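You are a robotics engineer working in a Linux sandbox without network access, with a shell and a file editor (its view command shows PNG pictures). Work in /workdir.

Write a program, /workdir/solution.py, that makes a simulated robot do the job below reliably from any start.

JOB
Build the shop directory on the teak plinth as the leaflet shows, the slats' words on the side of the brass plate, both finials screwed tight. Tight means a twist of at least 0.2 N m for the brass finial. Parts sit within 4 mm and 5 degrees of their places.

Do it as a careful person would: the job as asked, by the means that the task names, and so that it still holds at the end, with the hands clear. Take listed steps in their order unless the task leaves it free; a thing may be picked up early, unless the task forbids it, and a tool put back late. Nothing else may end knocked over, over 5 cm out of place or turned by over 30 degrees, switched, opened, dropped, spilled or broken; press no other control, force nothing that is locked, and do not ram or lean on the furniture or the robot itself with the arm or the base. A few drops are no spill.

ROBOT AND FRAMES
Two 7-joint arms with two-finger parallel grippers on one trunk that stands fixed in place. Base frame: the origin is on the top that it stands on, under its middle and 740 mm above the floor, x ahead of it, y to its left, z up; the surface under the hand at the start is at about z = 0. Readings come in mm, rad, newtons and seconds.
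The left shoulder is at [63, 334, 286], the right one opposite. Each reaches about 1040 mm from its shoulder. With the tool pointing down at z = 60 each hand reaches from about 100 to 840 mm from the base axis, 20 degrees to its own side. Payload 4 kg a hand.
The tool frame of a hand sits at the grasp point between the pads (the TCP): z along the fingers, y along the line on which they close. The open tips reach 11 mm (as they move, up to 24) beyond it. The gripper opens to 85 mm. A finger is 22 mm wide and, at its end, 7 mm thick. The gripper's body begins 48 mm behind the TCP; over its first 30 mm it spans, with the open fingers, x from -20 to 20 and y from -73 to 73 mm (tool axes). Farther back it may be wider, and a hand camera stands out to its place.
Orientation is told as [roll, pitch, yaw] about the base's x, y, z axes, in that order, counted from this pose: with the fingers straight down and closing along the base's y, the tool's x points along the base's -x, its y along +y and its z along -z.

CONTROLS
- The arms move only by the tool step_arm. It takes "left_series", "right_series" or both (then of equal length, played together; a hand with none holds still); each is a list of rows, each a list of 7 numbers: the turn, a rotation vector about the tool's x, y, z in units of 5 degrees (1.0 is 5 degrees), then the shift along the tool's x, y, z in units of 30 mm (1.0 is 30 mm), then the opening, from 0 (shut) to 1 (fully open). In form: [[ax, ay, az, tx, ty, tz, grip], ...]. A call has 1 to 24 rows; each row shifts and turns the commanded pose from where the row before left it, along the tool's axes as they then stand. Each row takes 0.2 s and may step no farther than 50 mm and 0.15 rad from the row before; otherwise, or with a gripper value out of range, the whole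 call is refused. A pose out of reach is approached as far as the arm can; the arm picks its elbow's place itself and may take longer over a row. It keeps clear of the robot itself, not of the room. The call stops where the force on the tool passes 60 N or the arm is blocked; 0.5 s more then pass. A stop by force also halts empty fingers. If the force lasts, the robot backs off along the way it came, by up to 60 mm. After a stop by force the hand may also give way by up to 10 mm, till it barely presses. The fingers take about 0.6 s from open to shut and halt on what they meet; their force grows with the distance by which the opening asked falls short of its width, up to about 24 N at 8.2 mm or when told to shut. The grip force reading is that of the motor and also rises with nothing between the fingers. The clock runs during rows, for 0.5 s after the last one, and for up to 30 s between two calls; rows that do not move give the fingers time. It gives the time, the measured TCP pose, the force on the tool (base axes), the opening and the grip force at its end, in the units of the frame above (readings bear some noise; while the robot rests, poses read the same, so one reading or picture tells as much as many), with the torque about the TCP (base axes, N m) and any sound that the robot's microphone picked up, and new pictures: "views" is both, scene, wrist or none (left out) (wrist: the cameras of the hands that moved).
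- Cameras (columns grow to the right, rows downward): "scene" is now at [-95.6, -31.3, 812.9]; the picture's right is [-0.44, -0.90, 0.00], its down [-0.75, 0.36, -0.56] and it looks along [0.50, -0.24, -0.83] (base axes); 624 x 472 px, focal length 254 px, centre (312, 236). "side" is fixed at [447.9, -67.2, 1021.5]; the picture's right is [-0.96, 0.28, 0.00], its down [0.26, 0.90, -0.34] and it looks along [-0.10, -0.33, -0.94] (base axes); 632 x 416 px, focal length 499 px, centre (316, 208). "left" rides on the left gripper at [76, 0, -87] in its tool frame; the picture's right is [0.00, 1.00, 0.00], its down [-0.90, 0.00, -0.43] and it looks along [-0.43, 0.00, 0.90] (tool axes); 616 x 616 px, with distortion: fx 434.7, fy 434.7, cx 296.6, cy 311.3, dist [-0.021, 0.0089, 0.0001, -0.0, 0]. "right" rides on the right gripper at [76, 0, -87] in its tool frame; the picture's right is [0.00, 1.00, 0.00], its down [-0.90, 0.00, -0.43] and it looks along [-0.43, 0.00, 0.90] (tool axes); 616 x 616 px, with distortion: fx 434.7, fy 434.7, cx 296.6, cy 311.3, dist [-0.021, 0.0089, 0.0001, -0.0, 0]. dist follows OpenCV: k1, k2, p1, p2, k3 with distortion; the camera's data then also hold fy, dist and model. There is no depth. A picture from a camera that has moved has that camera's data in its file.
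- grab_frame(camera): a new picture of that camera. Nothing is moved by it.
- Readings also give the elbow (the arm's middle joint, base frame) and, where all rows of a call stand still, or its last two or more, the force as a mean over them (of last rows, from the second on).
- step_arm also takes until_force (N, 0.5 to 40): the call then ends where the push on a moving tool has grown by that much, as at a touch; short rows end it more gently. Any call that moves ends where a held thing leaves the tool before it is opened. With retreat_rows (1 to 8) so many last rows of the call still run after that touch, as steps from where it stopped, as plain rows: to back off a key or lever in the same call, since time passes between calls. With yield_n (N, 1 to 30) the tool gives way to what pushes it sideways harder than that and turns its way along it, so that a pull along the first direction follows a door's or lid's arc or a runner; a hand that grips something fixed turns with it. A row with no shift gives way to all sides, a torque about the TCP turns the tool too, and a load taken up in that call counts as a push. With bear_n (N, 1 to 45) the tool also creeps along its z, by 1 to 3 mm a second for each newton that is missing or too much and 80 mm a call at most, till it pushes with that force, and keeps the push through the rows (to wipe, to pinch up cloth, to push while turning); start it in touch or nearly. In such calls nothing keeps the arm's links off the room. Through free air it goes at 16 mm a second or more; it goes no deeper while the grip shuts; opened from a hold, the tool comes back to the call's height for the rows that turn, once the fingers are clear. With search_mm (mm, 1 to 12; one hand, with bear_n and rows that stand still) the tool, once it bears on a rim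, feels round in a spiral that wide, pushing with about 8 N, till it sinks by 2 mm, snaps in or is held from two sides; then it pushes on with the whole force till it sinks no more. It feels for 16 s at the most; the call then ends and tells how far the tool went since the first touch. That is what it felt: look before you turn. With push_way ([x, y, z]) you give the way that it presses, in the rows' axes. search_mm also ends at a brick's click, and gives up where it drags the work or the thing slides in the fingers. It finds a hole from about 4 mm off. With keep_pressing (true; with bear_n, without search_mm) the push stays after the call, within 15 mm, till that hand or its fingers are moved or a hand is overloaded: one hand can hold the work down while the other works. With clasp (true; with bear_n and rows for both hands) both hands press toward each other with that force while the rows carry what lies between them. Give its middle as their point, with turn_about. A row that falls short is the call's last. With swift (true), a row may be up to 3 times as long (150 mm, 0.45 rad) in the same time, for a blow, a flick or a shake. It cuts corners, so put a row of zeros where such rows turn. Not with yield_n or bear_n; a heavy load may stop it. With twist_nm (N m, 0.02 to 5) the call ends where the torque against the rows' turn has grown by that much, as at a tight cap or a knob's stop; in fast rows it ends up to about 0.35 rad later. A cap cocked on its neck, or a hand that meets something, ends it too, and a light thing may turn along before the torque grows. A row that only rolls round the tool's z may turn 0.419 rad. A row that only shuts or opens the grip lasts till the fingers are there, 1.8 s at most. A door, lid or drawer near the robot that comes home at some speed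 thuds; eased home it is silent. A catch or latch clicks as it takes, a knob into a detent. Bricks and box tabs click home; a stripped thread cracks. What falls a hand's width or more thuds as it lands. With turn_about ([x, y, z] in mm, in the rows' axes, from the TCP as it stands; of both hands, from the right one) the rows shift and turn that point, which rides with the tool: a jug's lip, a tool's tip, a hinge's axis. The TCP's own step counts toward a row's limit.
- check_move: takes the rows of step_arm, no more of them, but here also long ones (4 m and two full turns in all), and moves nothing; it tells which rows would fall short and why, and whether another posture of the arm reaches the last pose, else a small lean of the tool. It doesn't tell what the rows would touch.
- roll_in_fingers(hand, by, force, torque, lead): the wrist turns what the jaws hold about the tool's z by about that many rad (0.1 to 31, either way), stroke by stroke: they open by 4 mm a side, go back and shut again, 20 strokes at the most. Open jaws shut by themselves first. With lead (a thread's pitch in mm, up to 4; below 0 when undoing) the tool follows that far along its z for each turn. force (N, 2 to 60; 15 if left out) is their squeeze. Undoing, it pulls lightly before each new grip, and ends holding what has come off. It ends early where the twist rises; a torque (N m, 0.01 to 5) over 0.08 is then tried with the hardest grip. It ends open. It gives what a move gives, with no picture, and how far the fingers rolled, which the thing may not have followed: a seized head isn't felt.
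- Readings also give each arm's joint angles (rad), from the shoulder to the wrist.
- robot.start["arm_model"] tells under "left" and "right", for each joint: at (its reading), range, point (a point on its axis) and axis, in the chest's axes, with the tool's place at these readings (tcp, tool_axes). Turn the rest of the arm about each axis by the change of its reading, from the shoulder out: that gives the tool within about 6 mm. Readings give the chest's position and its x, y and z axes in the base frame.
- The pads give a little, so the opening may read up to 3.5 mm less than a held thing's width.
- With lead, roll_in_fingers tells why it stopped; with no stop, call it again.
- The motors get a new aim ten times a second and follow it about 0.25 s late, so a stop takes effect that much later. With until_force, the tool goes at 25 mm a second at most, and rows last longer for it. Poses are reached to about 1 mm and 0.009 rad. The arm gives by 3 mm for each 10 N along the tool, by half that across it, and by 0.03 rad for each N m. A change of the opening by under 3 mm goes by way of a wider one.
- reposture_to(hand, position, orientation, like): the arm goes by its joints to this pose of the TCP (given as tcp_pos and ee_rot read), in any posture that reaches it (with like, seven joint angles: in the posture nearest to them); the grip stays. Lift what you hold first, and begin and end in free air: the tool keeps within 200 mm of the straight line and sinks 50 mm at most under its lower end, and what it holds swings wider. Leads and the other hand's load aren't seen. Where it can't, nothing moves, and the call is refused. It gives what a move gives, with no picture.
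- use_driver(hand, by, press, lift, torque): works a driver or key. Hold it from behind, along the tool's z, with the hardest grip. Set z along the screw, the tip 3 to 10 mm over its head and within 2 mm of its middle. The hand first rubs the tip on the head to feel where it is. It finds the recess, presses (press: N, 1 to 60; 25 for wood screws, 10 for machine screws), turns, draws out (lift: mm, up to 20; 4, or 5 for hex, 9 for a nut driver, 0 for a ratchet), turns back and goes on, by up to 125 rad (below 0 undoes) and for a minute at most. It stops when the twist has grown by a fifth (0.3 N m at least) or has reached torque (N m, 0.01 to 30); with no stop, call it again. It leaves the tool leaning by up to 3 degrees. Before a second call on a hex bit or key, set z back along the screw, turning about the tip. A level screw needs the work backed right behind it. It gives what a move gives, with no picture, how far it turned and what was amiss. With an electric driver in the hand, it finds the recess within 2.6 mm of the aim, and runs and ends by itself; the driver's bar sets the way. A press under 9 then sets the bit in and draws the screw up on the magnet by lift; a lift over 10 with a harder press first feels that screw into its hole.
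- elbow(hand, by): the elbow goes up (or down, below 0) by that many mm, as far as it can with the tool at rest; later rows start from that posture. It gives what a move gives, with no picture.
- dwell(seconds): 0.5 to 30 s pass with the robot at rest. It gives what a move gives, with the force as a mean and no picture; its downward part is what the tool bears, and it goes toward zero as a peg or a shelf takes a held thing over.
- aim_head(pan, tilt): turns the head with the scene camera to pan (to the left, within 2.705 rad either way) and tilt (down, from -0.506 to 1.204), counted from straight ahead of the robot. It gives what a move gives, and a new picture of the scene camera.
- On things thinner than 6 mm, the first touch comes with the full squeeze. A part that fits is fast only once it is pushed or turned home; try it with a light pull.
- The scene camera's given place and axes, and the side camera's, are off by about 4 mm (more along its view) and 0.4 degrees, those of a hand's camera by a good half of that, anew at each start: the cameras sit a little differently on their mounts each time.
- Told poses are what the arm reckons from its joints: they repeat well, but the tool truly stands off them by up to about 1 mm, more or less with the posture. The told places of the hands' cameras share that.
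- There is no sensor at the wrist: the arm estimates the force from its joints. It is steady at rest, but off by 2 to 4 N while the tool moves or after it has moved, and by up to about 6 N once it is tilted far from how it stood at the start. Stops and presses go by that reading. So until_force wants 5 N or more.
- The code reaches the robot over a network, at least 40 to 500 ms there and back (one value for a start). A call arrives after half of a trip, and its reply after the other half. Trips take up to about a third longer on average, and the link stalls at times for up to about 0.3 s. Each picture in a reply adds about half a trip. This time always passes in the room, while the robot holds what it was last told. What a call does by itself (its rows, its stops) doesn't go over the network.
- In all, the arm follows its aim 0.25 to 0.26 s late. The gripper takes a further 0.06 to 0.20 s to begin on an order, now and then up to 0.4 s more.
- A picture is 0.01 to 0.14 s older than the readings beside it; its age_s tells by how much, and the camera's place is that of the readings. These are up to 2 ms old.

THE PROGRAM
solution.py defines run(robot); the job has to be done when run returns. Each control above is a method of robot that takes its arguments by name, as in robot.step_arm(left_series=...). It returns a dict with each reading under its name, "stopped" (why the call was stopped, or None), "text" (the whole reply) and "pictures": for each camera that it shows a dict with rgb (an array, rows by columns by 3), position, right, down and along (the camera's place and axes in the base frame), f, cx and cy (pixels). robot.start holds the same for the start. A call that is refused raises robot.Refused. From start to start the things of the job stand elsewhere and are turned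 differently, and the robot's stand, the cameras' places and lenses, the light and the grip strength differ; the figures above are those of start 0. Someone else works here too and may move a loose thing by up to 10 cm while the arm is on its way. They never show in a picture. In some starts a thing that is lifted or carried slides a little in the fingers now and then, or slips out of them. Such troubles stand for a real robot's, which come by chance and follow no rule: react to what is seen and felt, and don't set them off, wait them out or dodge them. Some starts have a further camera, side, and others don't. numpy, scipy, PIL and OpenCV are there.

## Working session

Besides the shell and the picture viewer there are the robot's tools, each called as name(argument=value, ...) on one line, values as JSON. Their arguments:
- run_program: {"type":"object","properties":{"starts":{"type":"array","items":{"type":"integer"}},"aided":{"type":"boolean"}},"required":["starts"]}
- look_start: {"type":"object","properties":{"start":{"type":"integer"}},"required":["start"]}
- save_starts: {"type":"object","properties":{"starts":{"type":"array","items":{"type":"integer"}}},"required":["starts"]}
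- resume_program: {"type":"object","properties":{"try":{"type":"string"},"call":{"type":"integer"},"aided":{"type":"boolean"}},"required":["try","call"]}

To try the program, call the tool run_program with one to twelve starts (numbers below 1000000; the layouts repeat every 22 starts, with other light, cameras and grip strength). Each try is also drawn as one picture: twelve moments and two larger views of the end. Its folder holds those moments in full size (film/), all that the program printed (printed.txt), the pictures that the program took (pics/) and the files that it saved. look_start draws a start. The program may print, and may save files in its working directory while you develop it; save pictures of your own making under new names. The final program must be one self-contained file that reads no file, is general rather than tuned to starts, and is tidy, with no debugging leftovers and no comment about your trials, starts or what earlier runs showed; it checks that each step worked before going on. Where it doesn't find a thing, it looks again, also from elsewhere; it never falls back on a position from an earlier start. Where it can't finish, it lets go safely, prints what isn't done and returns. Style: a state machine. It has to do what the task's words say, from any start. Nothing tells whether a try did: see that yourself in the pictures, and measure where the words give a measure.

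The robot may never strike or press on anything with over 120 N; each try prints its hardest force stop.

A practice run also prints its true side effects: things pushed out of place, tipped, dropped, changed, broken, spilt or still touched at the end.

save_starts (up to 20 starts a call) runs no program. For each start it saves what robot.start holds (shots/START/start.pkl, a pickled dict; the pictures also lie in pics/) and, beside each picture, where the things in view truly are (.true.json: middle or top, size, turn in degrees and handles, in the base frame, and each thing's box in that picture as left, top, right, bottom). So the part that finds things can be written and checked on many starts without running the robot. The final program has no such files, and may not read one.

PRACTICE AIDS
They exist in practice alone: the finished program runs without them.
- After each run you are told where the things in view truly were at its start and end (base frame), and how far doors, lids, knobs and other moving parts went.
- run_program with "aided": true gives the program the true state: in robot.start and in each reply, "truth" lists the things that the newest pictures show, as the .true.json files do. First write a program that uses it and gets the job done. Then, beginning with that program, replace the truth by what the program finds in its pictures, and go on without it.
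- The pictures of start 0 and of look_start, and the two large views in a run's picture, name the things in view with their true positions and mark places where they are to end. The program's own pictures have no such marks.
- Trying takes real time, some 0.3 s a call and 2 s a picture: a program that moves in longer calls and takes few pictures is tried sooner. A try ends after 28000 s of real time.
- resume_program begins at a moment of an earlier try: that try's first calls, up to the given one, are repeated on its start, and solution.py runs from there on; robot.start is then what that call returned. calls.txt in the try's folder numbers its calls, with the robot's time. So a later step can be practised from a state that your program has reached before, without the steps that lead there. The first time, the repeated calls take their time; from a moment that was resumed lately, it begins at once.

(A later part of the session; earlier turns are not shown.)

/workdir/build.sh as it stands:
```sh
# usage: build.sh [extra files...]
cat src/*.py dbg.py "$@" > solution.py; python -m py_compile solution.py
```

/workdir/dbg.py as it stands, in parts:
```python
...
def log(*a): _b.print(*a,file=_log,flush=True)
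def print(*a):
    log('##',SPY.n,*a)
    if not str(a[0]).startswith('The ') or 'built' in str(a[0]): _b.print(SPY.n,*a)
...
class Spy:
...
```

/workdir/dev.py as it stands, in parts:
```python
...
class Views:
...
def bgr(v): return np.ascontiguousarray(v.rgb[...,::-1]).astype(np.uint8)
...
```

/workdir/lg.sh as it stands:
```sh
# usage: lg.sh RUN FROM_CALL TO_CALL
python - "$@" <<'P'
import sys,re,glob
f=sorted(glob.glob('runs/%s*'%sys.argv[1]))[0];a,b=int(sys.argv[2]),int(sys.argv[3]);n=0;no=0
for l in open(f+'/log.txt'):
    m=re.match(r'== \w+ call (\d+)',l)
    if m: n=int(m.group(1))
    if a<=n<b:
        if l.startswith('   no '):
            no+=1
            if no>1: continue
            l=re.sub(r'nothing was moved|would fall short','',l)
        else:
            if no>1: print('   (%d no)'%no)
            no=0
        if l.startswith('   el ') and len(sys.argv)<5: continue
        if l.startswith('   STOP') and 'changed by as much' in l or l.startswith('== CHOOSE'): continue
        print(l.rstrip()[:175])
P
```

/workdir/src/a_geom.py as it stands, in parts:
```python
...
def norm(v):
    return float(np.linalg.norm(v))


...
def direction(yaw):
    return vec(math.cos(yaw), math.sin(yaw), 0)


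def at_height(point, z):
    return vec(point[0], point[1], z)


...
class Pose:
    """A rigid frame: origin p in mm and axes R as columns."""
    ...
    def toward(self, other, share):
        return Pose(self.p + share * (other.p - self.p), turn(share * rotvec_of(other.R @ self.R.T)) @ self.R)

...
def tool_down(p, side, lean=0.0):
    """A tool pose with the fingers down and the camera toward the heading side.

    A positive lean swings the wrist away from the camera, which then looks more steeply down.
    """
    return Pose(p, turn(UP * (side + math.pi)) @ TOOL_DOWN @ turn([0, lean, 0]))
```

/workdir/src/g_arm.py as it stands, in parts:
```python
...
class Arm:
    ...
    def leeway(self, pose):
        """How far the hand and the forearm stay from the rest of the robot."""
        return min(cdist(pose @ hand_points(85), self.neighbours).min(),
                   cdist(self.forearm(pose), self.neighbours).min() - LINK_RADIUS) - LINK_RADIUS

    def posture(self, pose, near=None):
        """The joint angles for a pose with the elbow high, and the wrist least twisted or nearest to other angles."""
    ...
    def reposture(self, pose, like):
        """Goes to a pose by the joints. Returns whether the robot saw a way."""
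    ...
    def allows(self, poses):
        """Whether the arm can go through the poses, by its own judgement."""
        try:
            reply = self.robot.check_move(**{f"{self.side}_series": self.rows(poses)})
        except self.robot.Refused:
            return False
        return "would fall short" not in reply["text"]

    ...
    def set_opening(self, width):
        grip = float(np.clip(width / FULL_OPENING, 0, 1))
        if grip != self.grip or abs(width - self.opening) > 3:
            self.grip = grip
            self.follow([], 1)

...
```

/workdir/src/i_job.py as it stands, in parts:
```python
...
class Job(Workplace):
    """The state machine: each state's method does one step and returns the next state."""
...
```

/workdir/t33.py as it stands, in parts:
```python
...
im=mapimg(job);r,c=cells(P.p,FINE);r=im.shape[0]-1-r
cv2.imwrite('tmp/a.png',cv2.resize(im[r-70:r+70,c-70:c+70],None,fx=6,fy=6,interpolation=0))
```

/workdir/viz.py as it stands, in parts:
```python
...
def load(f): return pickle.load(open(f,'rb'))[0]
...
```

```bash
cd /workdir && grep -n "^   no 96[4-9]" runs/025_start14/log.txt | cut -c1-260; sh lg.sh 025_start14 850 956 x | cut -c1-200 | tail -70; grep "stock\|fit plinth" runs/025_start14/log.txt | head -20
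```

```text
1116:   no 964 right hand would fall short: row 11 (row 11: the arm would meet the robot's body; short by 29.0 mm and 0.0 rad; no clear posture reaches the last pose from here; it does 
1117:   no 965 right hand would fall short: row 11 (row 11: the arm would meet the robot's body; short by 30.0 mm and 0.0 rad; no clear posture reaches the last pose from here; it does 
1118:   no 966 right hand would fall short: row 11 (row 11: the arm would meet the robot's body; short by 29.0 mm and 0.0 rad; no clear posture reaches the last pose from here; it does 
1119:   no 967 right hand would fall short: row 11 (row 11: the arm would meet the robot's body; short by 30.0 mm and 0.0 rad; no clear posture reaches the last pose from here; it does 
1120:   no 968 right hand would fall short: row 11 (row 11: the arm would meet the robot's body; short by 30.0 mm and 0.0 rad; no clear posture reaches the last pose from here; it does 
1121:   no 969 right hand would fall short: row 11 (row 11: the arm would meet the robot's body; short by 40.0 mm and 0.0 rad; no clear posture reaches the last pose from here; it does 
   el 888 step right tcp [  36. -833.   86.] roll5 elbow [  72. -602.  606.] swivel 6 [-86.  40.  11.  93. -10.  48.  13.]
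   el 889 step right tcp [  36. -832.   55.] roll7 elbow [  70. -619.  592.] swivel 5 [-87.  43.  10.  94. -10.  44.  15.]
   el 890 step right tcp [  36. -832.   25.] roll7 elbow [  69. -634.  576.] swivel 5 [-87.  46.   9.  95. -10.  40.  16.]
   push 890 [  36.1 -832.4   25.4] short 0.0 F [ 0.5 -1.9  0. ]
   el 891 step right tcp [  36. -833.   26.] roll7 elbow [  69. -634.  576.] swivel 5 [-87.  46.   9.  95. -10.  40.  16.]
   el 892 step right tcp [  36. -833.   65.] roll7 elbow [  71. -613.  597.] swivel 6 [-87.  42.  10.  93. -10.  45.  15.]
  picked 892 26.4
  put right [   5. -905.   12.] y0.0 t0.0 +z lean0
   el 894 step right tcp [   5. -905.   46.] roll5 elbow [  58. -660.  547.] swivel 8 [-89.  52.  11.  77. -11.  53.  13.]
   el 895 step right tcp [   5. -905.   26.] roll5 elbow [  56. -668.  536.] swivel 7 [-90.  53.  11.  77. -12.  50.  14.]
   push 895 [   4.6 -905.    25.6] short 0.9 F [ 0.7 -0.7  2.8]
   el 896 step right tcp [   4. -905.   24.] roll6 elbow [  57. -668.  536.] swivel 7 [-90.  53.  11.  78. -12.  50.  14.]
   el 897 step right tcp [   5. -905.   84.] roll5 elbow [  59. -645.  565.] swivel 8 [-89.  48.  12.  75. -11.  57.  13.]
== LOCATE call 897 t=1564 cpu=40 first finial
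   el 898 step right tcp [   5. -905.   84.] roll5 elbow [  59. -645.  564.] swivel 8 [-89.  48.  12.  75. -11.  57.  13.]
   el 900 step right tcp [  18. -898.   76.] roll-53 elbow [  86. -662.  544.] swivel 18 [-85.  52.  25.  73. -26.  65. -36.]
   el 901 repo right tcp [  18. -898.   76.] roll-53 elbow [  21. -652.  554.] swivel -0 [-96.  50.   2.  72.  -7.  61. -49.]
   view 125 call 902 right [  18.1 -897.7   75.9] lean6 roll-53
   el 904 step right tcp [  -7. -895.   75.] roll53 elbow [ -24. -650.  546.] swivel -17 [-104.   52.  -19.   72.   22.   63.   39.]
   el 905 repo right tcp [  -7. -895.   75.] roll53 elbow [  32. -653.  554.] swivel -1 [-94.  50.   1.  72.   5.  61.  51.]
   view 126 call 906 right [  -7.  -894.7   75.3] lean6 roll53
  fit first finial [   4.6 -905.7   12. ] y1.5 t0.0 +z m0.90 from [   5. -905.   12.] y0.0 t0.0 +z TRUE d[-0.4  0.3  0. ] y-115 t0
== PLAN call 906 t=1578 cpu=41 first finial
   no 907 right hand : row 11 (row 11: the arm would meet the robot's body; short by 36.0 mm and 0.0 rad; no clear posture reaches the last pose from here; it does
   (6 no)
== REGRASP call 912 t=1578 cpu=41 first finial
  pick right first finial grasp [ 0.   0.  13.4] lean0
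   el 916 step right tcp [   4. -906.   86.] roll7 elbow [  52. -645.  565.] swivel 6 [-91.  48.  10.  75.  -9.  57.  13.]
   view 127 call 917 right [   4.5 -905.7   85.6] lean0 roll7
   el 918 step right tcp [   4. -906.   85.] roll7 elbow [  52. -645.  565.] swivel 6 [-91.  48.  10.  75.  -9.  57.  13.]
   el 919 step right tcp [   5. -906.   55.] roll13 elbow [  47. -656.  551.] swivel 5 [-91.  51.   8.  76.  -8.  54.  19.]
   el 920 step right tcp [   5. -906.   25.] roll13 elbow [  46. -668.  536.] swivel 5 [-92.  53.   8.  77.  -8.  50.  19.]
   push 920 [   4.8 -905.6   25.1] short -0.3 F [ 0.3 -0.5 -0.2]
   el 921 step right tcp [   5. -906.   25.] roll13 elbow [  46. -668.  536.] swivel 5 [-92.  53.   8.  77.  -8.  50.  19.]
   el 922 step right tcp [   4. -906.   66.] roll13 elbow [  48. -652.  556.] swivel 5 [-91.  50.   8.  76.  -8.  55.  19.]
  picked 922 26.4
  put right [ -55. -875.   12.] y-22.5 t0.0 +z lean0
   el 924 step right tcp [ -54. -875.   45.] roll-10 elbow [  36. -652.  555.] swivel 10 [-93.  50.  16.  81. -15.  51.   1.]
   el 925 step right tcp [ -55. -875.   26.] roll-10 elbow [  32. -659.  546.] swivel 10 [-94.  52.  15.  83. -16.  48.   2.]
   push 925 [ -55.2 -875.    25.6] short 1.2 F [ 0.6 -0.9  2.7]
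   el 926 step right tcp [ -56. -875.   25.] roll-10 elbow [  32. -660.  546.] swivel 10 [-94.  52.  15.  83. -16.  48.   2.]
   el 927 step right tcp [ -55. -875.   85.] roll-10 elbow [  38. -635.  575.] swivel 10 [-93.  46.  16.  81. -15.  55.   1.]
== LOCATE call 927 t=1602 cpu=41 first finial
   el 928 step right tcp [ -55. -875.   84.] roll-10 elbow [  38. -635.  575.] swivel 10 [-93.  46.  16.  81. -15.  55.   1.]
   el 929 repo right tcp [ -56. -876.   85.] roll-10 elbow [  -4. -625.  579.] swivel -0 [-101.   46.    2.   80.   -1.   54.   -9.]
   el 931 step right tcp [ -40. -869.   75.] roll-53 elbow [  14. -641.  566.] swivel 7 [-98.  48.  11.  78. -15.  59. -43.]
   view 128 call 932 right [ -40.5 -869.    74.6] lean6 roll-53
   el 934 step right tcp [ -66. -863.   75.] roll53 elbow [ -39. -630.  564.] swivel -11 [-107.   49.  -12.   78.   16.   59.   42.]
   view 129 call 935 right [ -65.6 -863.3   75.4] lean6 roll53
  fit first finial [ -55. -875.   12.] y3.1 t0.0 +z m0.89 from [ -55. -875.   12.] y-22.5 t0.0 +z TRUE d[0. 0. 0.] y-145 t0
== PLAN call 935 t=1613 cpu=42 first finial
   no 936 right hand : row 11 (row 11: the arm would meet the robot's body; short by 29.0 mm and 0.0 rad; no clear posture reaches the last pose from here; it does
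   (6 no)
== REGRASP call 941 t=1613 cpu=42 first finial
  pick right first finial grasp [ 0.   0.  13.4] lean0
   el 945 step right tcp [ -55. -875.   86.] roll-15 elbow [   0. -626.  579.] swivel 0 [-100.   46.    3.   80.   -2.   54.  -14.]
   view 130 call 946 right [ -54.6 -874.8   85.7] lean0 roll-15
   el 947 step right tcp [ -54. -875.   85.] roll-15 elbow [  -1. -626.  579.] swivel 0 [-100.   46.    3.   80.   -2.   54.  -13.]
   el 948 step right tcp [ -55. -874.   55.] roll-12 elbow [  -6. -637.  566.] swivel -0 [-101.   48.    2.   81.   -2.   50.  -10.]
   el 949 step right tcp [ -55. -874.   26.] roll-12 elbow [  -7. -650.  551.] swivel 0 [-101.   51.    2.   82.   -2.   47.  -10.]
   push 949 [ -54.7 -874.4   26.2] short 0.8 F [-0.2 -0.8 -0.6]
   el 950 step right tcp [ -55. -874.   26.] roll-12 elbow [  -7. -650.  551.] swivel 0 [-101.   51.    2.   82.   -2.   47.  -10.]
   el 951 step right tcp [ -55. -875.   66.] roll-12 elbow [  -3. -633.  571.] swivel 0 [-101.   47.    2.   81.   -2.   52.  -10.]
  picked 951 26.4
  put right [   5. -905.   12.] y90.0 t0.0 +z lean0
   el 953 step right tcp [   5. -904.   47.] roll5 elbow [  14. -656.  548.] swivel -4 [-97.  52.  -3.  76.   3.  52.   3.]
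   el 954 step right tcp [   5. -905.   26.] roll6 elbow [  14. -664.  537.] swivel -4 [-97.  53.  -3.  77.   3.  50.   4.]
   push 954 [   5.2 -904.8   26.3] short 1.0 F [-1.5 -1.9  1.2]
   el 955 step right tcp [   5. -905.   25.] roll6 elbow [  14. -664.  537.] swivel -4 [-97.  53.  -3.  77.   3.  50.   4.]
   el 956 step right tcp [   5. -905.   85.] roll6 elbow [  13. -641.  565.] swivel -5 [-98.  48.  -4.  75.   3.  57.   3.]
  stock plinth [  52.8 -547.6   19.5] y90.8 t0.0 +z
  stock slat rack [  10.4 -177.2    8.5] y176.0 t0.0 +z
  stock post holder [ 161.2 -851.1   16. ] y83.5 t0.0 +z
  stock first post [ 166.5 -805.5  100. ] y-4.9 t0.0 +z
  stock second post [ 157.7 -884.6  100. ] y-5.1 t0.0 +z
  stock blue slat [  -9.6 -174.3   21. ] y86.1 t0.0 +z
  stock yellow slat [ -95.5 -167.9   21. ] y86.3 t0.0 +z
  stock green slat [ 115.8 -185.7   21. ] y85.6 t0.0 +z
  stock white slat [  31.4 -175.1   21. ] y85.3 t0.0 +z
  stock red slat [ -51.3 -165.2   21. ] y86.2 t0.0 +z
  stock black slat [  73.7 -176.    21. ] y84.7 t0.0 +z
  stock top rail [-160.9 -718.     7. ] y87.2 t0.0 +z
  stock first finial [  36.6 -832.9   12. ] y4.9 t0.0 +z
  stock second finial [  15. -769.   12.] y18.2 t0.0 +z
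  fit plinth [  36.5 -527.8   19.5] y100.6 t0.0 +z m0.80 from [  52.8 -547.6   19.5] y90.8 t0.0 +z TRUE d[ 0.5  0.2 -0.5] y-79 t0
  fit plinth [  36.1 -527.9   19.5] y-79.3 t0.0 +z m0.78 from [  36.4 -528.    19.5] y-79.2 t0.0 +z TRUE d[ 0.1  0.1 -0.5] y-79 t0
  fit plinth [  36.1 -528.1   19.5] y-79.3 t0.0 +z m0.78 from [  36.1 -527.9   19.5] y-79.3 t0.0 +z TRUE d[ 0.1 -0.1 -0.5] y-79 t0
  fit plinth [  36.  -527.9   19.5] y-79.3 t0.0 +z m0.77 from [  36.1 -528.1   19.5] y-79.3 t0.0 +z TRUE d[ 0.   0.1 -0.5] y-79 t0
  fit plinth [  36.2 -527.9   19.5] y-79.4 t0.0 +z m0.77 from [  36.  -527.9   19.5] y-79.3 t0.0 +z TRUE d[ 0.2  0.1 -0.5] y-79 t0
  fit plinth [  35.9 -528.1   19.5] y-79.4 t0.0 +z m0.77 from [  36.2 -527.9   19.5] y-79.4 t0.0 +z TRUE d[-0.1 -0.1 -0.5] y-79 t0
```

```bash
cd /workdir && cat ex_hop.py | head -30; python - <<'P'
import json,glob,numpy as np,math,pickle
for s in range(22):
    fs=glob.glob(f'shots/{s}/*.true.json')+glob.glob(f'shots/{s}/pics/*.true.json')
    T={}
    for f in fs:
        d=json.load(open(f))
        for t in (d if isinstance(d,list) else d.get('things',[])):
            T[t['name']]=t
    pl=[t for n,t in T.items() if 'plinth' in n]
    st=pickle.load(open(f'shots/{s}/start.pkl','rb'))
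    sh=np.array(st['arm_model']['right']['point'][1])+st['chest position']
    if pl:
        t=pl[0];c=np.array(t['centre'][:2]);y=math.radians(t['yaw']);u=np.array([math.cos(y),math.sin(y)])
        print(s,c,t['yaw'],sorted(round(np.linalg.norm(c+k*82*u-sh[:2])) for k in(-1,1)),sh.round())
    else: print(s,'no plinth',list(T)[:3])
P
```

```text
def _ex(job):
    job.take_stock();job.stock_taken=True
    rng=np.random.default_rng(int(abs(job.room.bound).sum()))
    for arm in job.arms:
      job.make_way_for(arm);rel=job.room.relief();n=0
      while n<(12 if arm is job.left else 8):
        p=vec(rng.uniform(100,500),rng.uniform(-300,150) if arm is job.left else rng.uniform(-650,0),rng.uniform(60,220))
        G=tool_down(p,rng.uniform(-3.2,3.2),rng.choice([0,0.4,-0.4,0.8,-0.8,0.9,-0.9]))
        if not(arm.reaches(G) and arm.reaches(G.backed(-30)) and arm.leeway(G)>40 and rel.gap(G@hand_points(85),17.5)>5 and rel.gap(G.backed(-30)@hand_points(85),17.5)>5): continue
        n+=1;log('GOAL',arm.side,G.p,np.degrees(arm.posture(G)).round(),arm.plain(G))
        try:
            t=SPY.last['time_s'];c=time.process_time();ok=job.go(arm,G);log('  ->',ok,'dt %.1f cpu %.1f'%(SPY.last['time_s']-t,time.process_time()-c),np.degrees(arm.joints).round())
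            if ok: arm.move(G.backed(-30),G,stride=12)
        except Trouble as e: print('TROUBLE',e)
      job.park(arm)
def run(robot):
    global SPY,JOB
    SPY=Spy(robot);JOB=Job(SPY);JOB.state=''
    try: _ex(JOB)
    except Exception: log(traceback.format_exc());_b.print(traceback.format_exc()[-600:])
0 [ 333. -377.] -39.0 [211, 351] [  58. -335.  286.]
1 [ 134. -537.] -80.0 [135, 296] [  60. -335.  286.]
2 [ 321. -377.] -26.0 [185, 341] [  63. -335.  286.]
3 [ 315. -387.] -43.0 [197, 335] [  58. -335.  286.]
4 [ 370. -356.] -28.0 [238, 387] [  60. -335.  286.]
5 [ 381. -387.] -60.0 [278, 380] [  62. -335.  286.]
6 [ 290. -365.] -57.0 [191, 293] [  58. -335.  286.]
7 [ 387. -417.] -40.0 [266, 412] [  60. -335.  286.]
8 [ 354. -377.] -38.0 [230, 370] [  60. -335.  286.]
9 [ 315. -363.] -16.0 [176, 338] [  60. -336.  286.]
10 [ 369. -368.] -55.0 [262, 368] [  62. -335.  286.]
11 [ 371. -333.] -56.0 [277, 366] [  57. -335.  286.]
12 [ 323. -392.] -72.0 [239, 318] [  60. -335.  286.]
13 [ 359. -393.] -38.0 [235, 380] [  59. -335.  286.]
14 [  36. -528.] -79.0 [119, 273] [  60. -336.  286.]
15 [ 327. -298.] -24.0 [207, 345] [  57. -335.  286.]
16 [ 358. -370.] -32.0 [228, 375] [  60. -335.  286.]
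17 [ 389. -372.] -13.0 [253, 416] [  57. -334.  286.]
18 [ 290. -339.] -46.0 [181, 293] [  60. -335.  286.]
19 [ 165. -546.] -78.0 [157, 315] [  62. -335.  286.]
20 [ 313. -387.] -37.0 [185, 332] [  62. -335.  286.]
21 [ 326. -346.] -42.0 [212, 336] [  58. -335.  286.]
```

```bash
cd /workdir && cat > ex_roll.py <<'P'
def _ex(job):
    arm=job.right
    arm.set_opening(48)
    b=math.radians(-110)
    hi=tool_down(at_height(arm.shoulder+200*direction(b),380),b)
    arm.reposture(hi,arm.posture(hi))
    for op in (48,27):
      arm.set_opening(op)
      for z in (238,275,300):
        for d in (85,95,105,119,135,150,165):
            s=''
            for r in range(-150,151,15):
                T=tool_down(at_height(arm.shoulder+d*direction(b),z),b+math.radians(r))
                mid=Pose(hi.p,T.R)
                s+='#' if arm.allows([hi.toward(mid,.5),mid,Pose(at_height(hi.p,z),T.R),T]) else '.'
            log('RES',op,z,d,s,'leeway0 %.0f'%arm.leeway(tool_down(T.p,b)))
def run(robot):
    global SPY,JOB
    SPY=Spy(robot);JOB=Job(SPY);JOB.state=''
    try: _ex(JOB)
    except Exception: log(traceback.format_exc());_b.print(traceback.format_exc()[-600:])
P
sh build.sh ex_roll.py
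```

```text
(no output)
```

run_program(starts=[14])

```text
start 14: the program ran to its end; ended at 178 s after 885 calls; force stops 0; side effects: none; picture: runs/026_start14/film.png
truly, at the start (base frame, mm): teak plinth middle [36.0, -528.0, 20.0], turned -79.0 degrees; top rail middle [-160.0, -716.0, 7.0], turned -93.0 degrees; grooved post middle [167.0, -806.0, 112.0], turned -96.0 degrees; grooved post middle [158.0, -885.0, 112.0], turned -96.0 degrees; name slat middle [-9.0, -175.0, 21.0], turned -94.0 degrees; name slat middle [-93.0, -169.0, 21.0], turned -94.0 degrees; name slat middle [116.0, -183.0, 21.0], turned -94.0 degrees; name slat middle [32.0, -178.0, 21.0], turned -94.0 degrees; name slat middle [-51.0, -172.0, 21.0], turned -94.0 degrees; name slat middle [74.0, -180.0, 21.0], turned -94.0 degrees; brass finial middle [15.0, -769.0, 12.0], turned -127.0 degrees; brass finial middle [37.0, -833.0, 12.0], turned -111.0 degrees; directory leaflet middle [326.0, -498.0, 133.0], turned -106.0 degrees; reflective tape roll middle [410.0, -20.0, 13.0], turned -90.0 degrees
truly, at the end (base frame, mm): teak plinth middle [36.0, -528.0, 20.0], turned -79.0 degrees; top rail middle [-160.0, -716.0, 7.0], turned -93.0 degrees; grooved post middle [167.0, -806.0, 112.0], turned -96.0 degrees; grooved post middle [158.0, -885.0, 112.0], turned -96.0 degrees; name slat middle [-9.0, -175.0, 21.0], turned -94.0 degrees; name slat middle [-93.0, -169.0, 21.0], turned -94.0 degrees; name slat middle [116.0, -183.0, 21.0], turned -94.0 degrees; name slat middle [32.0, -178.0, 21.0], turned -94.0 degrees; name slat middle [-51.0, -172.0, 21.0], turned -94.0 degrees; name slat middle [74.0, -180.0, 21.0], turned -94.0 degrees;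 brass finial middle [15.0, -769.0, 12.0], turned -127.0 degrees; brass finial middle [37.0, -833.0, 12.0], turned -111.0 degrees; reflective tape roll middle [410.0, -20.0, 13.0], turned -90.0 degrees; directory leaflet middle [326.0, -498.0, 133.0], turned -106.0 degrees
```

```bash
cd /workdir && grep RES runs/026_start14/log.txt; grep "^   no" runs/026_start14/log.txt | cut -c1-200 | sed 's/[0-9.]\+/N/g' | sort | uniq -c | sort -rn | head
```

```text
RES 48 238 85 ............#........ leeway0 -4
RES 48 238 95 #......#######.....#. leeway0 5
RES 48 238 105 ###...#########...### leeway0 15
RES 48 238 119 ##################### leeway0 28
RES 48 238 135 ##################### leeway0 44
RES 48 238 150 ##################### leeway0 58
RES 48 238 165 ##################### leeway0 73
RES 48 275 85 #......#######.....## leeway0 21
RES 48 275 95 ###...#########...### leeway0 27
RES 48 275 105 ##################### leeway0 34
RES 48 275 119 ##################### leeway0 45
RES 48 275 135 ##################### leeway0 58
RES 48 275 150 ##################### leeway0 71
RES 48 275 165 ##################### leeway0 84
RES 48 300 85 ###...#########...### leeway0 38
RES 48 300 95 ##################### leeway0 46
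RES 48 300 105 ##################### leeway0 53
RES 48 300 119 ##################### leeway0 62
RES 48 300 135 ##################### leeway0 73
RES 48 300 150 ##################### leeway0 85
RES 48 300 165 ##################### leeway0 97
RES 27 238 85 ............#........ leeway0 -4
RES 27 238 95 #.....########.....#. leeway0 5
RES 27 238 105 ###...#########...### leeway0 15
RES 27 238 119 ##################### leeway0 28
RES 27 238 135 ##################### leeway0 44
RES 27 238 150 ##################### leeway0 58
RES 27 238 165 ##################### leeway0 73
RES 27 275 85 ##.....#######.....## leeway0 21
RES 27 275 95 ##################### leeway0 27
RES 27 275 105 ##################### leeway0 34
RES 27 275 119 ##################### leeway0 45
RES 27 275 135 ##################### leeway0 58
RES 27 275 150 ##################### leeway0 71
RES 27 275 165 ##################### leeway0 84
RES 27 300 85 ##################### leeway0 38
RES 27 300 95 ##################### leeway0 46
RES 27 300 105 ##################### leeway0 53
RES 27 300 119 ##################### leeway0 62
RES 27 300 135 ##################### leeway0 73
RES 27 300 150 ##################### leeway0 85
RES 27 300 165 ##################### leeway0 97
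     72    no N right hand would fall short: row N (row N: the arm would meet the robot's body; short by N mm and N rad; no clear posture reaches the last pose from here; it does wi
     20    no N right hand would fall short: row N (row N: the arm would meet the robot's body; short by N mm and N rad; no clear posture reaches the last pose from here)
     16    no N right hand would fall short: row N (row N: the arm would meet the robot's body; short by N mm and N rad; no clear posture reaches the last pose from here; it does wit
```

```bash
cd /workdir && cat > ex_roll.py <<'P'
def _ex(job):
    arm=job.right
    b=math.radians(-110)
    hi=tool_down(at_height(arm.shoulder+200*direction(b),380),b)
    arm.reposture(hi,arm.posture(hi))
    for op,rowop in ((85.2,85.2),(85.2,48),(48,85.2)):
      arm.set_opening(op);arm.grip=rowop/85.2
      for z in (237,):
        for d in (105,112,119,126,135):
            s=''
            for r in range(-120,121,15):
                T=tool_down(at_height(arm.shoulder+d*direction(b),z),b+math.radians(r))
                mid=Pose(hi.p,T.R)
                s+='#' if arm.allows([hi.toward(mid,.5),mid,Pose(at_height(hi.p,z),T.R),T]) else '.'
            log('RES',op,rowop,z,d,s,'leeway0 %.0f'%arm.leeway(tool_down(T.p,b)))
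def run(robot):
    global SPY,JOB
    SPY=Spy(robot);JOB=Job(SPY);JOB.state=''
    try: _ex(JOB)
    except Exception: log(traceback.format_exc());_b.print(traceback.format_exc()[-600:])
P
sh build.sh ex_roll.py
```

```text
(no output)
```

run_program(starts=[14])

```text
start 14: the program ran to its end; ended at 57 s after 257 calls; force stops 0; side effects: none; picture: runs/027_start14/film.png
truly, at the start (base frame, mm): teak plinth middle [36.0, -528.0, 20.0], turned -79.0 degrees; top rail middle [-160.0, -716.0, 7.0], turned -93.0 degrees; grooved post middle [167.0, -806.0, 112.0], turned -96.0 degrees; grooved post middle [158.0, -885.0, 112.0], turned -96.0 degrees; name slat middle [-9.0, -175.0, 21.0], turned -94.0 degrees; name slat middle [-93.0, -169.0, 21.0], turned -94.0 degrees; name slat middle [116.0, -183.0, 21.0], turned -94.0 degrees; name slat middle [32.0, -178.0, 21.0], turned -94.0 degrees; name slat middle [-51.0, -172.0, 21.0], turned -94.0 degrees; name slat middle [74.0, -180.0, 21.0], turned -94.0 degrees; brass finial middle [15.0, -769.0, 12.0], turned -127.0 degrees; brass finial middle [37.0, -833.0, 12.0], turned -111.0 degrees; directory leaflet middle [326.0, -498.0, 133.0], turned -106.0 degrees; reflective tape roll middle [410.0, -20.0, 13.0], turned -90.0 degrees
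truly, at the end (base frame, mm): teak plinth middle [36.0, -528.0, 20.0], turned -79.0 degrees; top rail middle [-160.0, -716.0, 7.0], turned -93.0 degrees; grooved post middle [167.0, -806.0, 112.0], turned -96.0 degrees; grooved post middle [158.0, -885.0, 112.0], turned -96.0 degrees; name slat middle [-9.0, -175.0, 21.0], turned -94.0 degrees; name slat middle [-93.0, -169.0, 21.0], turned -94.0 degrees; name slat middle [116.0, -183.0, 21.0], turned -94.0 degrees; name slat middle [32.0, -178.0, 21.0], turned -94.0 degrees; name slat middle [-51.0, -172.0, 21.0], turned -94.0 degrees; name slat middle [74.0, -180.0, 21.0], turned -94.0 degrees; brass finial middle [15.0, -769.0, 12.0], turned -127.0 degrees; brass finial middle [37.0, -833.0, 12.0], turned -111.0 degrees; reflective tape roll middle [410.0, -20.0, 13.0], turned -90.0 degrees; directory leaflet middle [326.0, -498.0, 133.0], turned -106.0 degrees
```

```bash
cd /workdir && grep RES runs/027_start14/log.txt
```

```text
RES 85.2 85.2 237 105 .....#######..... leeway0 14
RES 85.2 85.2 237 112 #...#########...# leeway0 21
RES 85.2 85.2 237 119 ##.###########.## leeway0 28
RES 85.2 85.2 237 126 ################# leeway0 35
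RES 85.2 85.2 237 135 ################# leeway0 43
RES 85.2 48 237 105 .....#######..... leeway0 14
RES 85.2 48 237 112 #...#########...# leeway0 21
RES 85.2 48 237 119 ##.###########.## leeway0 28
RES 85.2 48 237 126 ################# leeway0 35
RES 85.2 48 237 135 ################# leeway0 43
RES 48 85.2 237 105 #...#########...# leeway0 14
RES 48 85.2 237 112 ################# leeway0 21
RES 48 85.2 237 119 ################# leeway0 28
RES 48 85.2 237 126 ################# leeway0 35
RES 48 85.2 237 135 ################# leeway0 43
```

```bash
cd /workdir && grep -n "stock\|Trouble" runs/025_start26/log.txt | cut -c1-150; sh lg.sh 025_start26 470 640 | cut -c1-170 | head -120
```

```text
25:  stock plinth [ 370.6 -356.3   19.5] y152.2 t0.0 +z
26:  stock slat rack [ 174.3 -127.7    8.5] y-170.0 t0.0 +z
27:  stock post holder [ 650.5 -563.7   16. ] y153.4 t0.0 +z
28:  stock first post [ 601.7 -538.6  100. ] y62.4 t0.0 +z
29:  stock second post [ 673.7 -576.1  100. ] y74.0 t0.0 +z
30:  stock blue slat [ 154.3 -130.6   21. ] y99.4 t0.0 +z
31:  stock yellow slat [  69.6 -144.    21. ] y98.4 t0.0 +z
32:  stock green slat [ 278.7 -110.8   21. ] y99.5 t0.0 +z
33:  stock white slat [ 196.7 -131.1   21. ] y99.7 t0.0 +z
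34:  stock red slat [ 111.7 -132.9   21. ] y99.6 t0.0 +z
35:  stock black slat [ 236.8 -115.1   21. ] y99.7 t0.0 +z
36:  stock top rail [ 325.3 -618.9    7. ] y138.0 t0.0 +z
37:  stock first finial [ 470.2 -543.4   12. ] y-25.0 t0.0 +z
38:  stock second finial [ 505.7 -499.5   12. ] y-3.9 t0.0 +z
392:## 314 Trouble: the white slat does not go into the grooves.
582:## 475 Trouble: the fingers met something on their way to the top rail.
670:## 557 Trouble: the fingers met something on their way to the first finial.
706:## 590 Trouble: the fingers met something on their way to the first finial.
883:## 709 Trouble: the fingers met something on their way to the second finial.
924:## 752 Trouble: the fingers met something on their way to the second finial.
964:## 795 Trouble: the fingers met something on their way to the second finial.
1003:## 837 Trouble: the fingers met something on their way to the second finial.
1041:## 876 Trouble: the fingers met something on their way to the second finial.
1080:## 916 Trouble: the fingers met something on their way to the second finial.
1118:## 958 Trouble: the fingers met something on their way to the second finial.
1159:## 999 Trouble: the fingers met something on their way to the second finial.
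1200:## 1040 Trouble: the fingers met something on their way to the second finial.
== RECOVER call 475 t=802 cpu=21 top rail
== FIND_PLINTH call 477 t=804 cpu=21 top rail
   view 73 call 481 right [ 338.7 -416.4  233.8] lean8 roll-93
   view 74 call 488 right [ 403.2 -294.5  235.1] lean9 roll49
  fit plinth [ 370.2 -355.6   19.5] y-27.8 t0.0 +z m0.78 from [ 370.3 -355.8   19.5] y-27.7 t0.0 +z TRUE d[ 0.2  0.4 -0.5] y-28 t0
== LOCATE call 488 t=818 cpu=22 top rail
   view 75 call 491 right [ 342.1 -596.9  160. ] lean6 roll86
   TEXT 497 right hand out of reach, approached as far as the arm can: row 1
   view 76 call 499 right [ 305.7 -637.4  160. ] lean6 roll-76
  fit top rail [ 386.9 -639.7    7. ] y137.8 t0.0 +z m0.80 from [ 324.2 -617.3    7. ] y138.3 t0.0 +z TRUE d[-0.1  0.3  0. ] y-42 t0
   TEXT 505 right hand out of reach, approached as far as the arm can: row 1
   view 77 call 507 right [ 393.1 -613.2  159.3] lean6 roll112
   TEXT 513 right hand out of reach, approached as far as the arm can: row 1
   view 78 call 515 right [ 380.3 -665.5  159.9] lean6 roll-55
  fit top rail [ 386.6 -639.9    7. ] y137.8 t0.0 +z m0.83 from [ 386.9 -639.7    7. ] y137.8 t0.0 +z TRUE d[-0.4  0.1  0. ] y-42 t0
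== PLAN call 515 t=860 cpu=24 top rail
== FIT call 516 t=860 cpu=24 top rail
  pick right top rail grasp [ 0.  0. 19.] lean0
   view 79 call 519 right [ 386.5 -639.6   85.6] lean0 roll0
   push 522 [ 386.9 -638.9   26.6] short 0.6 F [ 1.7 -2.   0.7]
  picked 524 28.0
   view 80 call 527 right [ 351.6 -391.5  266.4] lean0 roll-17
   load share 0.86 d [-1.  -0.1  0.7] [0.  1.  0.1]
   frame d [-0.6  0.1 -0.1]
   push 529 [ 369.5 -355.2  238.3] short 0.2 F [ 1.2 -0.1 -1.7]
   push 530 [ 369.8 -355.   222.8] short 3.7 F [-0.2 -0.6  7.3]
== LOCATE call 532 t=888 cpu=24 top rail
   view 81 call 538 right [ 386.  -325.2  370.3] lean6 roll56
   view 82 call 544 right [ 354.2 -386.4  370.1] lean6 roll-102
  fit top rail [ 369.9 -354.6  203.4] y152.3 t0.0 +z m0.74 from [ 370.2 -355.6  203.4] y152.2 t0.0 +z TRUE d[-0.1  0.4  0.4] y-28 t0
## 544 The top rail is in place.
== LOCATE call 544 t=906 cpu=25 first finial
   view 83 call 547 right [ 467.7 -528.5   75.1] lean6 roll-53
   view 84 call 550 right [ 456.  -550.2   75.2] lean6 roll53
  fit first finial [ 465.2 -548.3   12. ] y-25.3 t0.0 +z m0.77 from [ 470.2 -543.4   12. ] y-25.0 t0.0 +z TRUE d[0.2 0.7 0. ] y-23 t0
== PLAN call 550 t=914 cpu=25 first finial
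== FIT call 551 t=914 cpu=25 first finial
  pick right first finial grasp [ 0.   0.  14.5] lean0
   view 85 call 554 right [ 464.6 -548.7   86.4] lean0 roll2
   push 557 [ 466.2 -548.    52.8] short 26.3 F [ 1.4  0.2 -0.1]
## 557 Trouble: the fingers met something on their way to the first finial.
== RECOVER call 557 t=922 cpu=25 first finial
== FIND_PLINTH call 560 t=926 cpu=25 first finial
   view 86 call 564 right [ 338.5 -416.9  235. ] lean9 roll-92
   view 87 call 571 right [ 403.4 -293.7  234.9] lean9 roll50
  fit plinth [ 370.4 -355.8   19.5] y-27.8 t0.0 +z m0.76 from [ 370.2 -355.6   19.5] y-27.8 t0.0 +z TRUE d[ 0.4  0.2 -0.5] y-28 t0
== LOCATE call 571 t=942 cpu=26 first finial
   TEXT 577 right hand out of reach, approached as far as the arm can: row 1
   view 88 call 579 right [ 463.  -532.8   75.5] lean6 roll-53
   view 89 call 583 right [ 451.2 -555.2   75.5] lean6 roll53
  fit first finial [ 464.6 -548.5   12. ] y1.0 t0.0 +z m0.77 from [ 465.  -548.2   12. ] y-20.5 t0.0 +z TRUE d[-0.4  0.5  0. ] y-24 t0
== PLAN call 583 t=961 cpu=26 first finial
== FIT call 584 t=961 cpu=26 first finial
  pick right first finial grasp [ 0.   0.  14.5] lean0
   view 90 call 587 right [ 464.1 -548.9   86.5] lean0 roll-1
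   push 590 [ 465.2 -547.9   53.6] short 27.1 F [-1.  -0.8  3.2]
## 590 Trouble: the fingers met something on their way to the first finial.
== RECOVER call 590 t=968 cpu=27 first finial
== FIND_PLINTH call 593 t=972 cpu=27 first finial
   view 91 call 598 right [ 338.2 -417.3  235.3] lean8 roll-92
   view 92 call 605 right [ 403.1 -294.6  234.7] lean9 roll50
  fit plinth [ 370.2 -355.7   19.5] y-27.8 t0.0 +z m0.76 from [ 370.4 -355.8   19.5] y-27.8 t0.0 +z TRUE d[ 0.2  0.3 -0.5] y-28 t0
== LOCATE call 605 t=991 cpu=27 first finial
   TEXT 611 right hand out of reach, approached as far as the arm can: row 1
   view 93 call 613 right [ 461.9 -533.1   75.3] lean6 roll-53
   view 94 call 617 right [ 450.8 -555.7   75.7] lean6 roll53
  fit first finial [ 464.6 -548.5   12. ] y6.7 t0.0 +z m0.77 from [ 464.6 -548.5   12. ] y5.1 t0.0 +z TRUE d[-0.4  0.5  0. ] y-24 t0
== PLAN call 617 t=1009 cpu=28 first finial
== FIT call 618 t=1009 cpu=28 first finial
  pick right first finial grasp [ 0.   0.  14.5] lean0
   view 95 call 621 right [ 464.3 -548.4   86.1] lean0 roll4
   push 624 [ 464.5 -548.7   26.4] short -0.1 F [0.2 0.6 0. ]
  picked 626 26.9
   view 96 call 632 right [ 311.2 -337.8  271.6] lean0 roll123
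   stud [0.1 0.6 0. ]
   push 634 [ 329.3 -333.5  236.3] short 7.7 F [ 0.3  0.7 -1.2]
   peck touch [ 298.5 -317.7  245.3]
   steered 639 foot cam0.08 side-0.84 dz3.7
   push 640 [ 299.2 -317.4  242.4] short 4.2 F [ 1.3 -1.   0.5] foot cam-0.05 side-0.79 dz-2.9
   pecked True
```

```bash
cd /workdir && sh lg.sh 025_start26 420 476 | cut -c1-170 | tail -28; cat > t44.py <<'P'
from dev import *
V=Views('025_start26')
ids=[1,2,3,70,72,75,77,79,83,85,90,95]
ims=[]
for i in ids:
    v=V[i];im=bgr(v);cv2.putText(im,str(i),(5,30),0,1,(0,0,255),2);ims.append(cv2.resize(im,(400,400)))
cv2.imwrite('tmp/a.png',np.vstack([np.hstack(ims[k:k+4]) for k in (0,4,8)]))
for i in range(60,100):
    t=[t for t in V.d[i]['truth'] if 'holder' in t['name']]
    if t: print(i,t[0]['centre'],t[0]['yaw'])
P
python t44.py
```

```text
== PLAN call 424 t=723 cpu=20 black slat
== FIT call 425 t=723 cpu=20 black slat
  pick right black slat grasp [36.  0. 23.] lean0
   view 66 call 431 right [ 243.  -152.6  104.7] lean0 roll-125
   push 434 [ 243.2 -152.2   44.1] short 0.1 F [ 1.5 -0.6 -0.8]
  picked 436 6.1
   view 67 call 439 right [ 402.5 -373.3  264.2] lean0 roll-22
   load share 0.97 d [ 0.1 -0.   1. ] [0.1 0.5 0. ]
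   frame d [-0.9 -0.  -0.1]
   push 442 [ 401.2 -372.3  211.7] short 0.1 F [ 1.   0.8 -1. ]
   push 443 [ 401.5 -371.8  204.6] short 1.4 F [0.9 0.  3.5]
== LOCATE call 445 t=758 cpu=20 black slat
   view 68 call 451 right [ 343.2 -407.7  309.8] lean26 roll-76
   view 69 call 455 right [ 351.5 -354.5  313.2] lean8 roll0
  fit black slat [ 370.6 -355.4  182. ] y-28.1 t0.0 +z m0.85 from [ 370.3 -355.8  182. ] y-27.7 t0.0 +z TRUE d[ 0.6 -0.4  0. ] y-28 t0
## 455 The black slat is in place.
== LOCATE call 455 t=774 cpu=20 top rail
   view 70 call 459 right [ 343.2 -599.   159.9] lean6 roll86
   TEXT 465 right hand out of reach, approached as far as the arm can: row 1
   view 71 call 467 right [ 307.3 -638.6  159.9] lean6 roll-77
  fit top rail [ 324.6 -618.1    7. ] y138.3 t0.0 +z m0.77 from [ 325.3 -618.9    7. ] y138.0 t0.0 +z TRUE d[-0.4 -0.1  0. ] y-42 t0
== PLAN call 467 t=791 cpu=21 top rail
== FIT call 468 t=791 cpu=21 top rail
  pick right top rail grasp [ 0.  0. 19.] lean0
   view 72 call 472 right [ 324.7 -618.5   86.1] lean0 roll5
   push 475 [ 325.  -617.2   35.3] short 9.3 F [0.5 0.3 3.3]
## 475 Trouble: the fingers met something on their way to the top rail.
== RECOVER call 475 t=802 cpu=21 top rail
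60 [175.0, -128.0, 9.0] -81.0
61 [551.0, -510.0, 16.0] 46.0
62 [551.0, -510.0, 16.0] 46.0
63 [551.0, -510.0, 16.0] 46.0
64 [175.0, -128.0, 9.0] -81.0
65 [175.0, -128.0, 9.0] -81.0
66 [175.0, -128.0, 9.0] -81.0
67 [551.0, -510.0, 16.0] 46.0
68 [551.0, -510.0, 16.0] 46.0
69 [551.0, -510.0, 16.0] 46.0
70 [551.0, -510.0, 16.0] 46.0
71 [551.0, -510.0, 16.0] 46.0
72 [551.0, -510.0, 16.0] 46.0
73 [551.0, -510.0, 16.0] 46.0
74 [551.0, -510.0, 16.0] 46.0
75 [551.0, -510.0, 16.0] 46.0
76 [551.0, -510.0, 16.0] 46.0
77 [551.0, -510.0, 16.0] 46.0
78 [551.0, -510.0, 16.0] 46.0
79 [551.0, -510.0, 16.0] 46.0
80 [551.0, -510.0, 16.0] 46.0
81 [551.0, -510.0, 16.0] 46.0
82 [551.0, -510.0, 16.0] 46.0
83 [551.0, -510.0, 16.0] 46.0
84 [551.0, -510.0, 16.0] 46.0
85 [551.0, -510.0, 16.0] 46.0
86 [551.0, -511.0, 16.0] 46.0
87 [551.0, -511.0, 16.0] 46.0
88 [551.0, -511.0, 16.0] 46.0
89 [551.0, -511.0, 16.0] 46.0
90 [551.0, -511.0, 16.0] 46.0
91 [551.0, -511.0, 16.0] 46.0
92 [551.0, -511.0, 16.0] 46.0
93 [551.0, -511.0, 16.0] 46.0
94 [551.0, -511.0, 16.0] 46.0
95 [551.0, -511.0, 16.0] 46.0
96 [175.0, -128.0, 9.0] -81.0
97 [175.0, -128.0, 9.0] -81.0
98 [175.0, -128.0, 9.0] -81.0
99 [552.0, -512.0, 16.0] 48.0
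```

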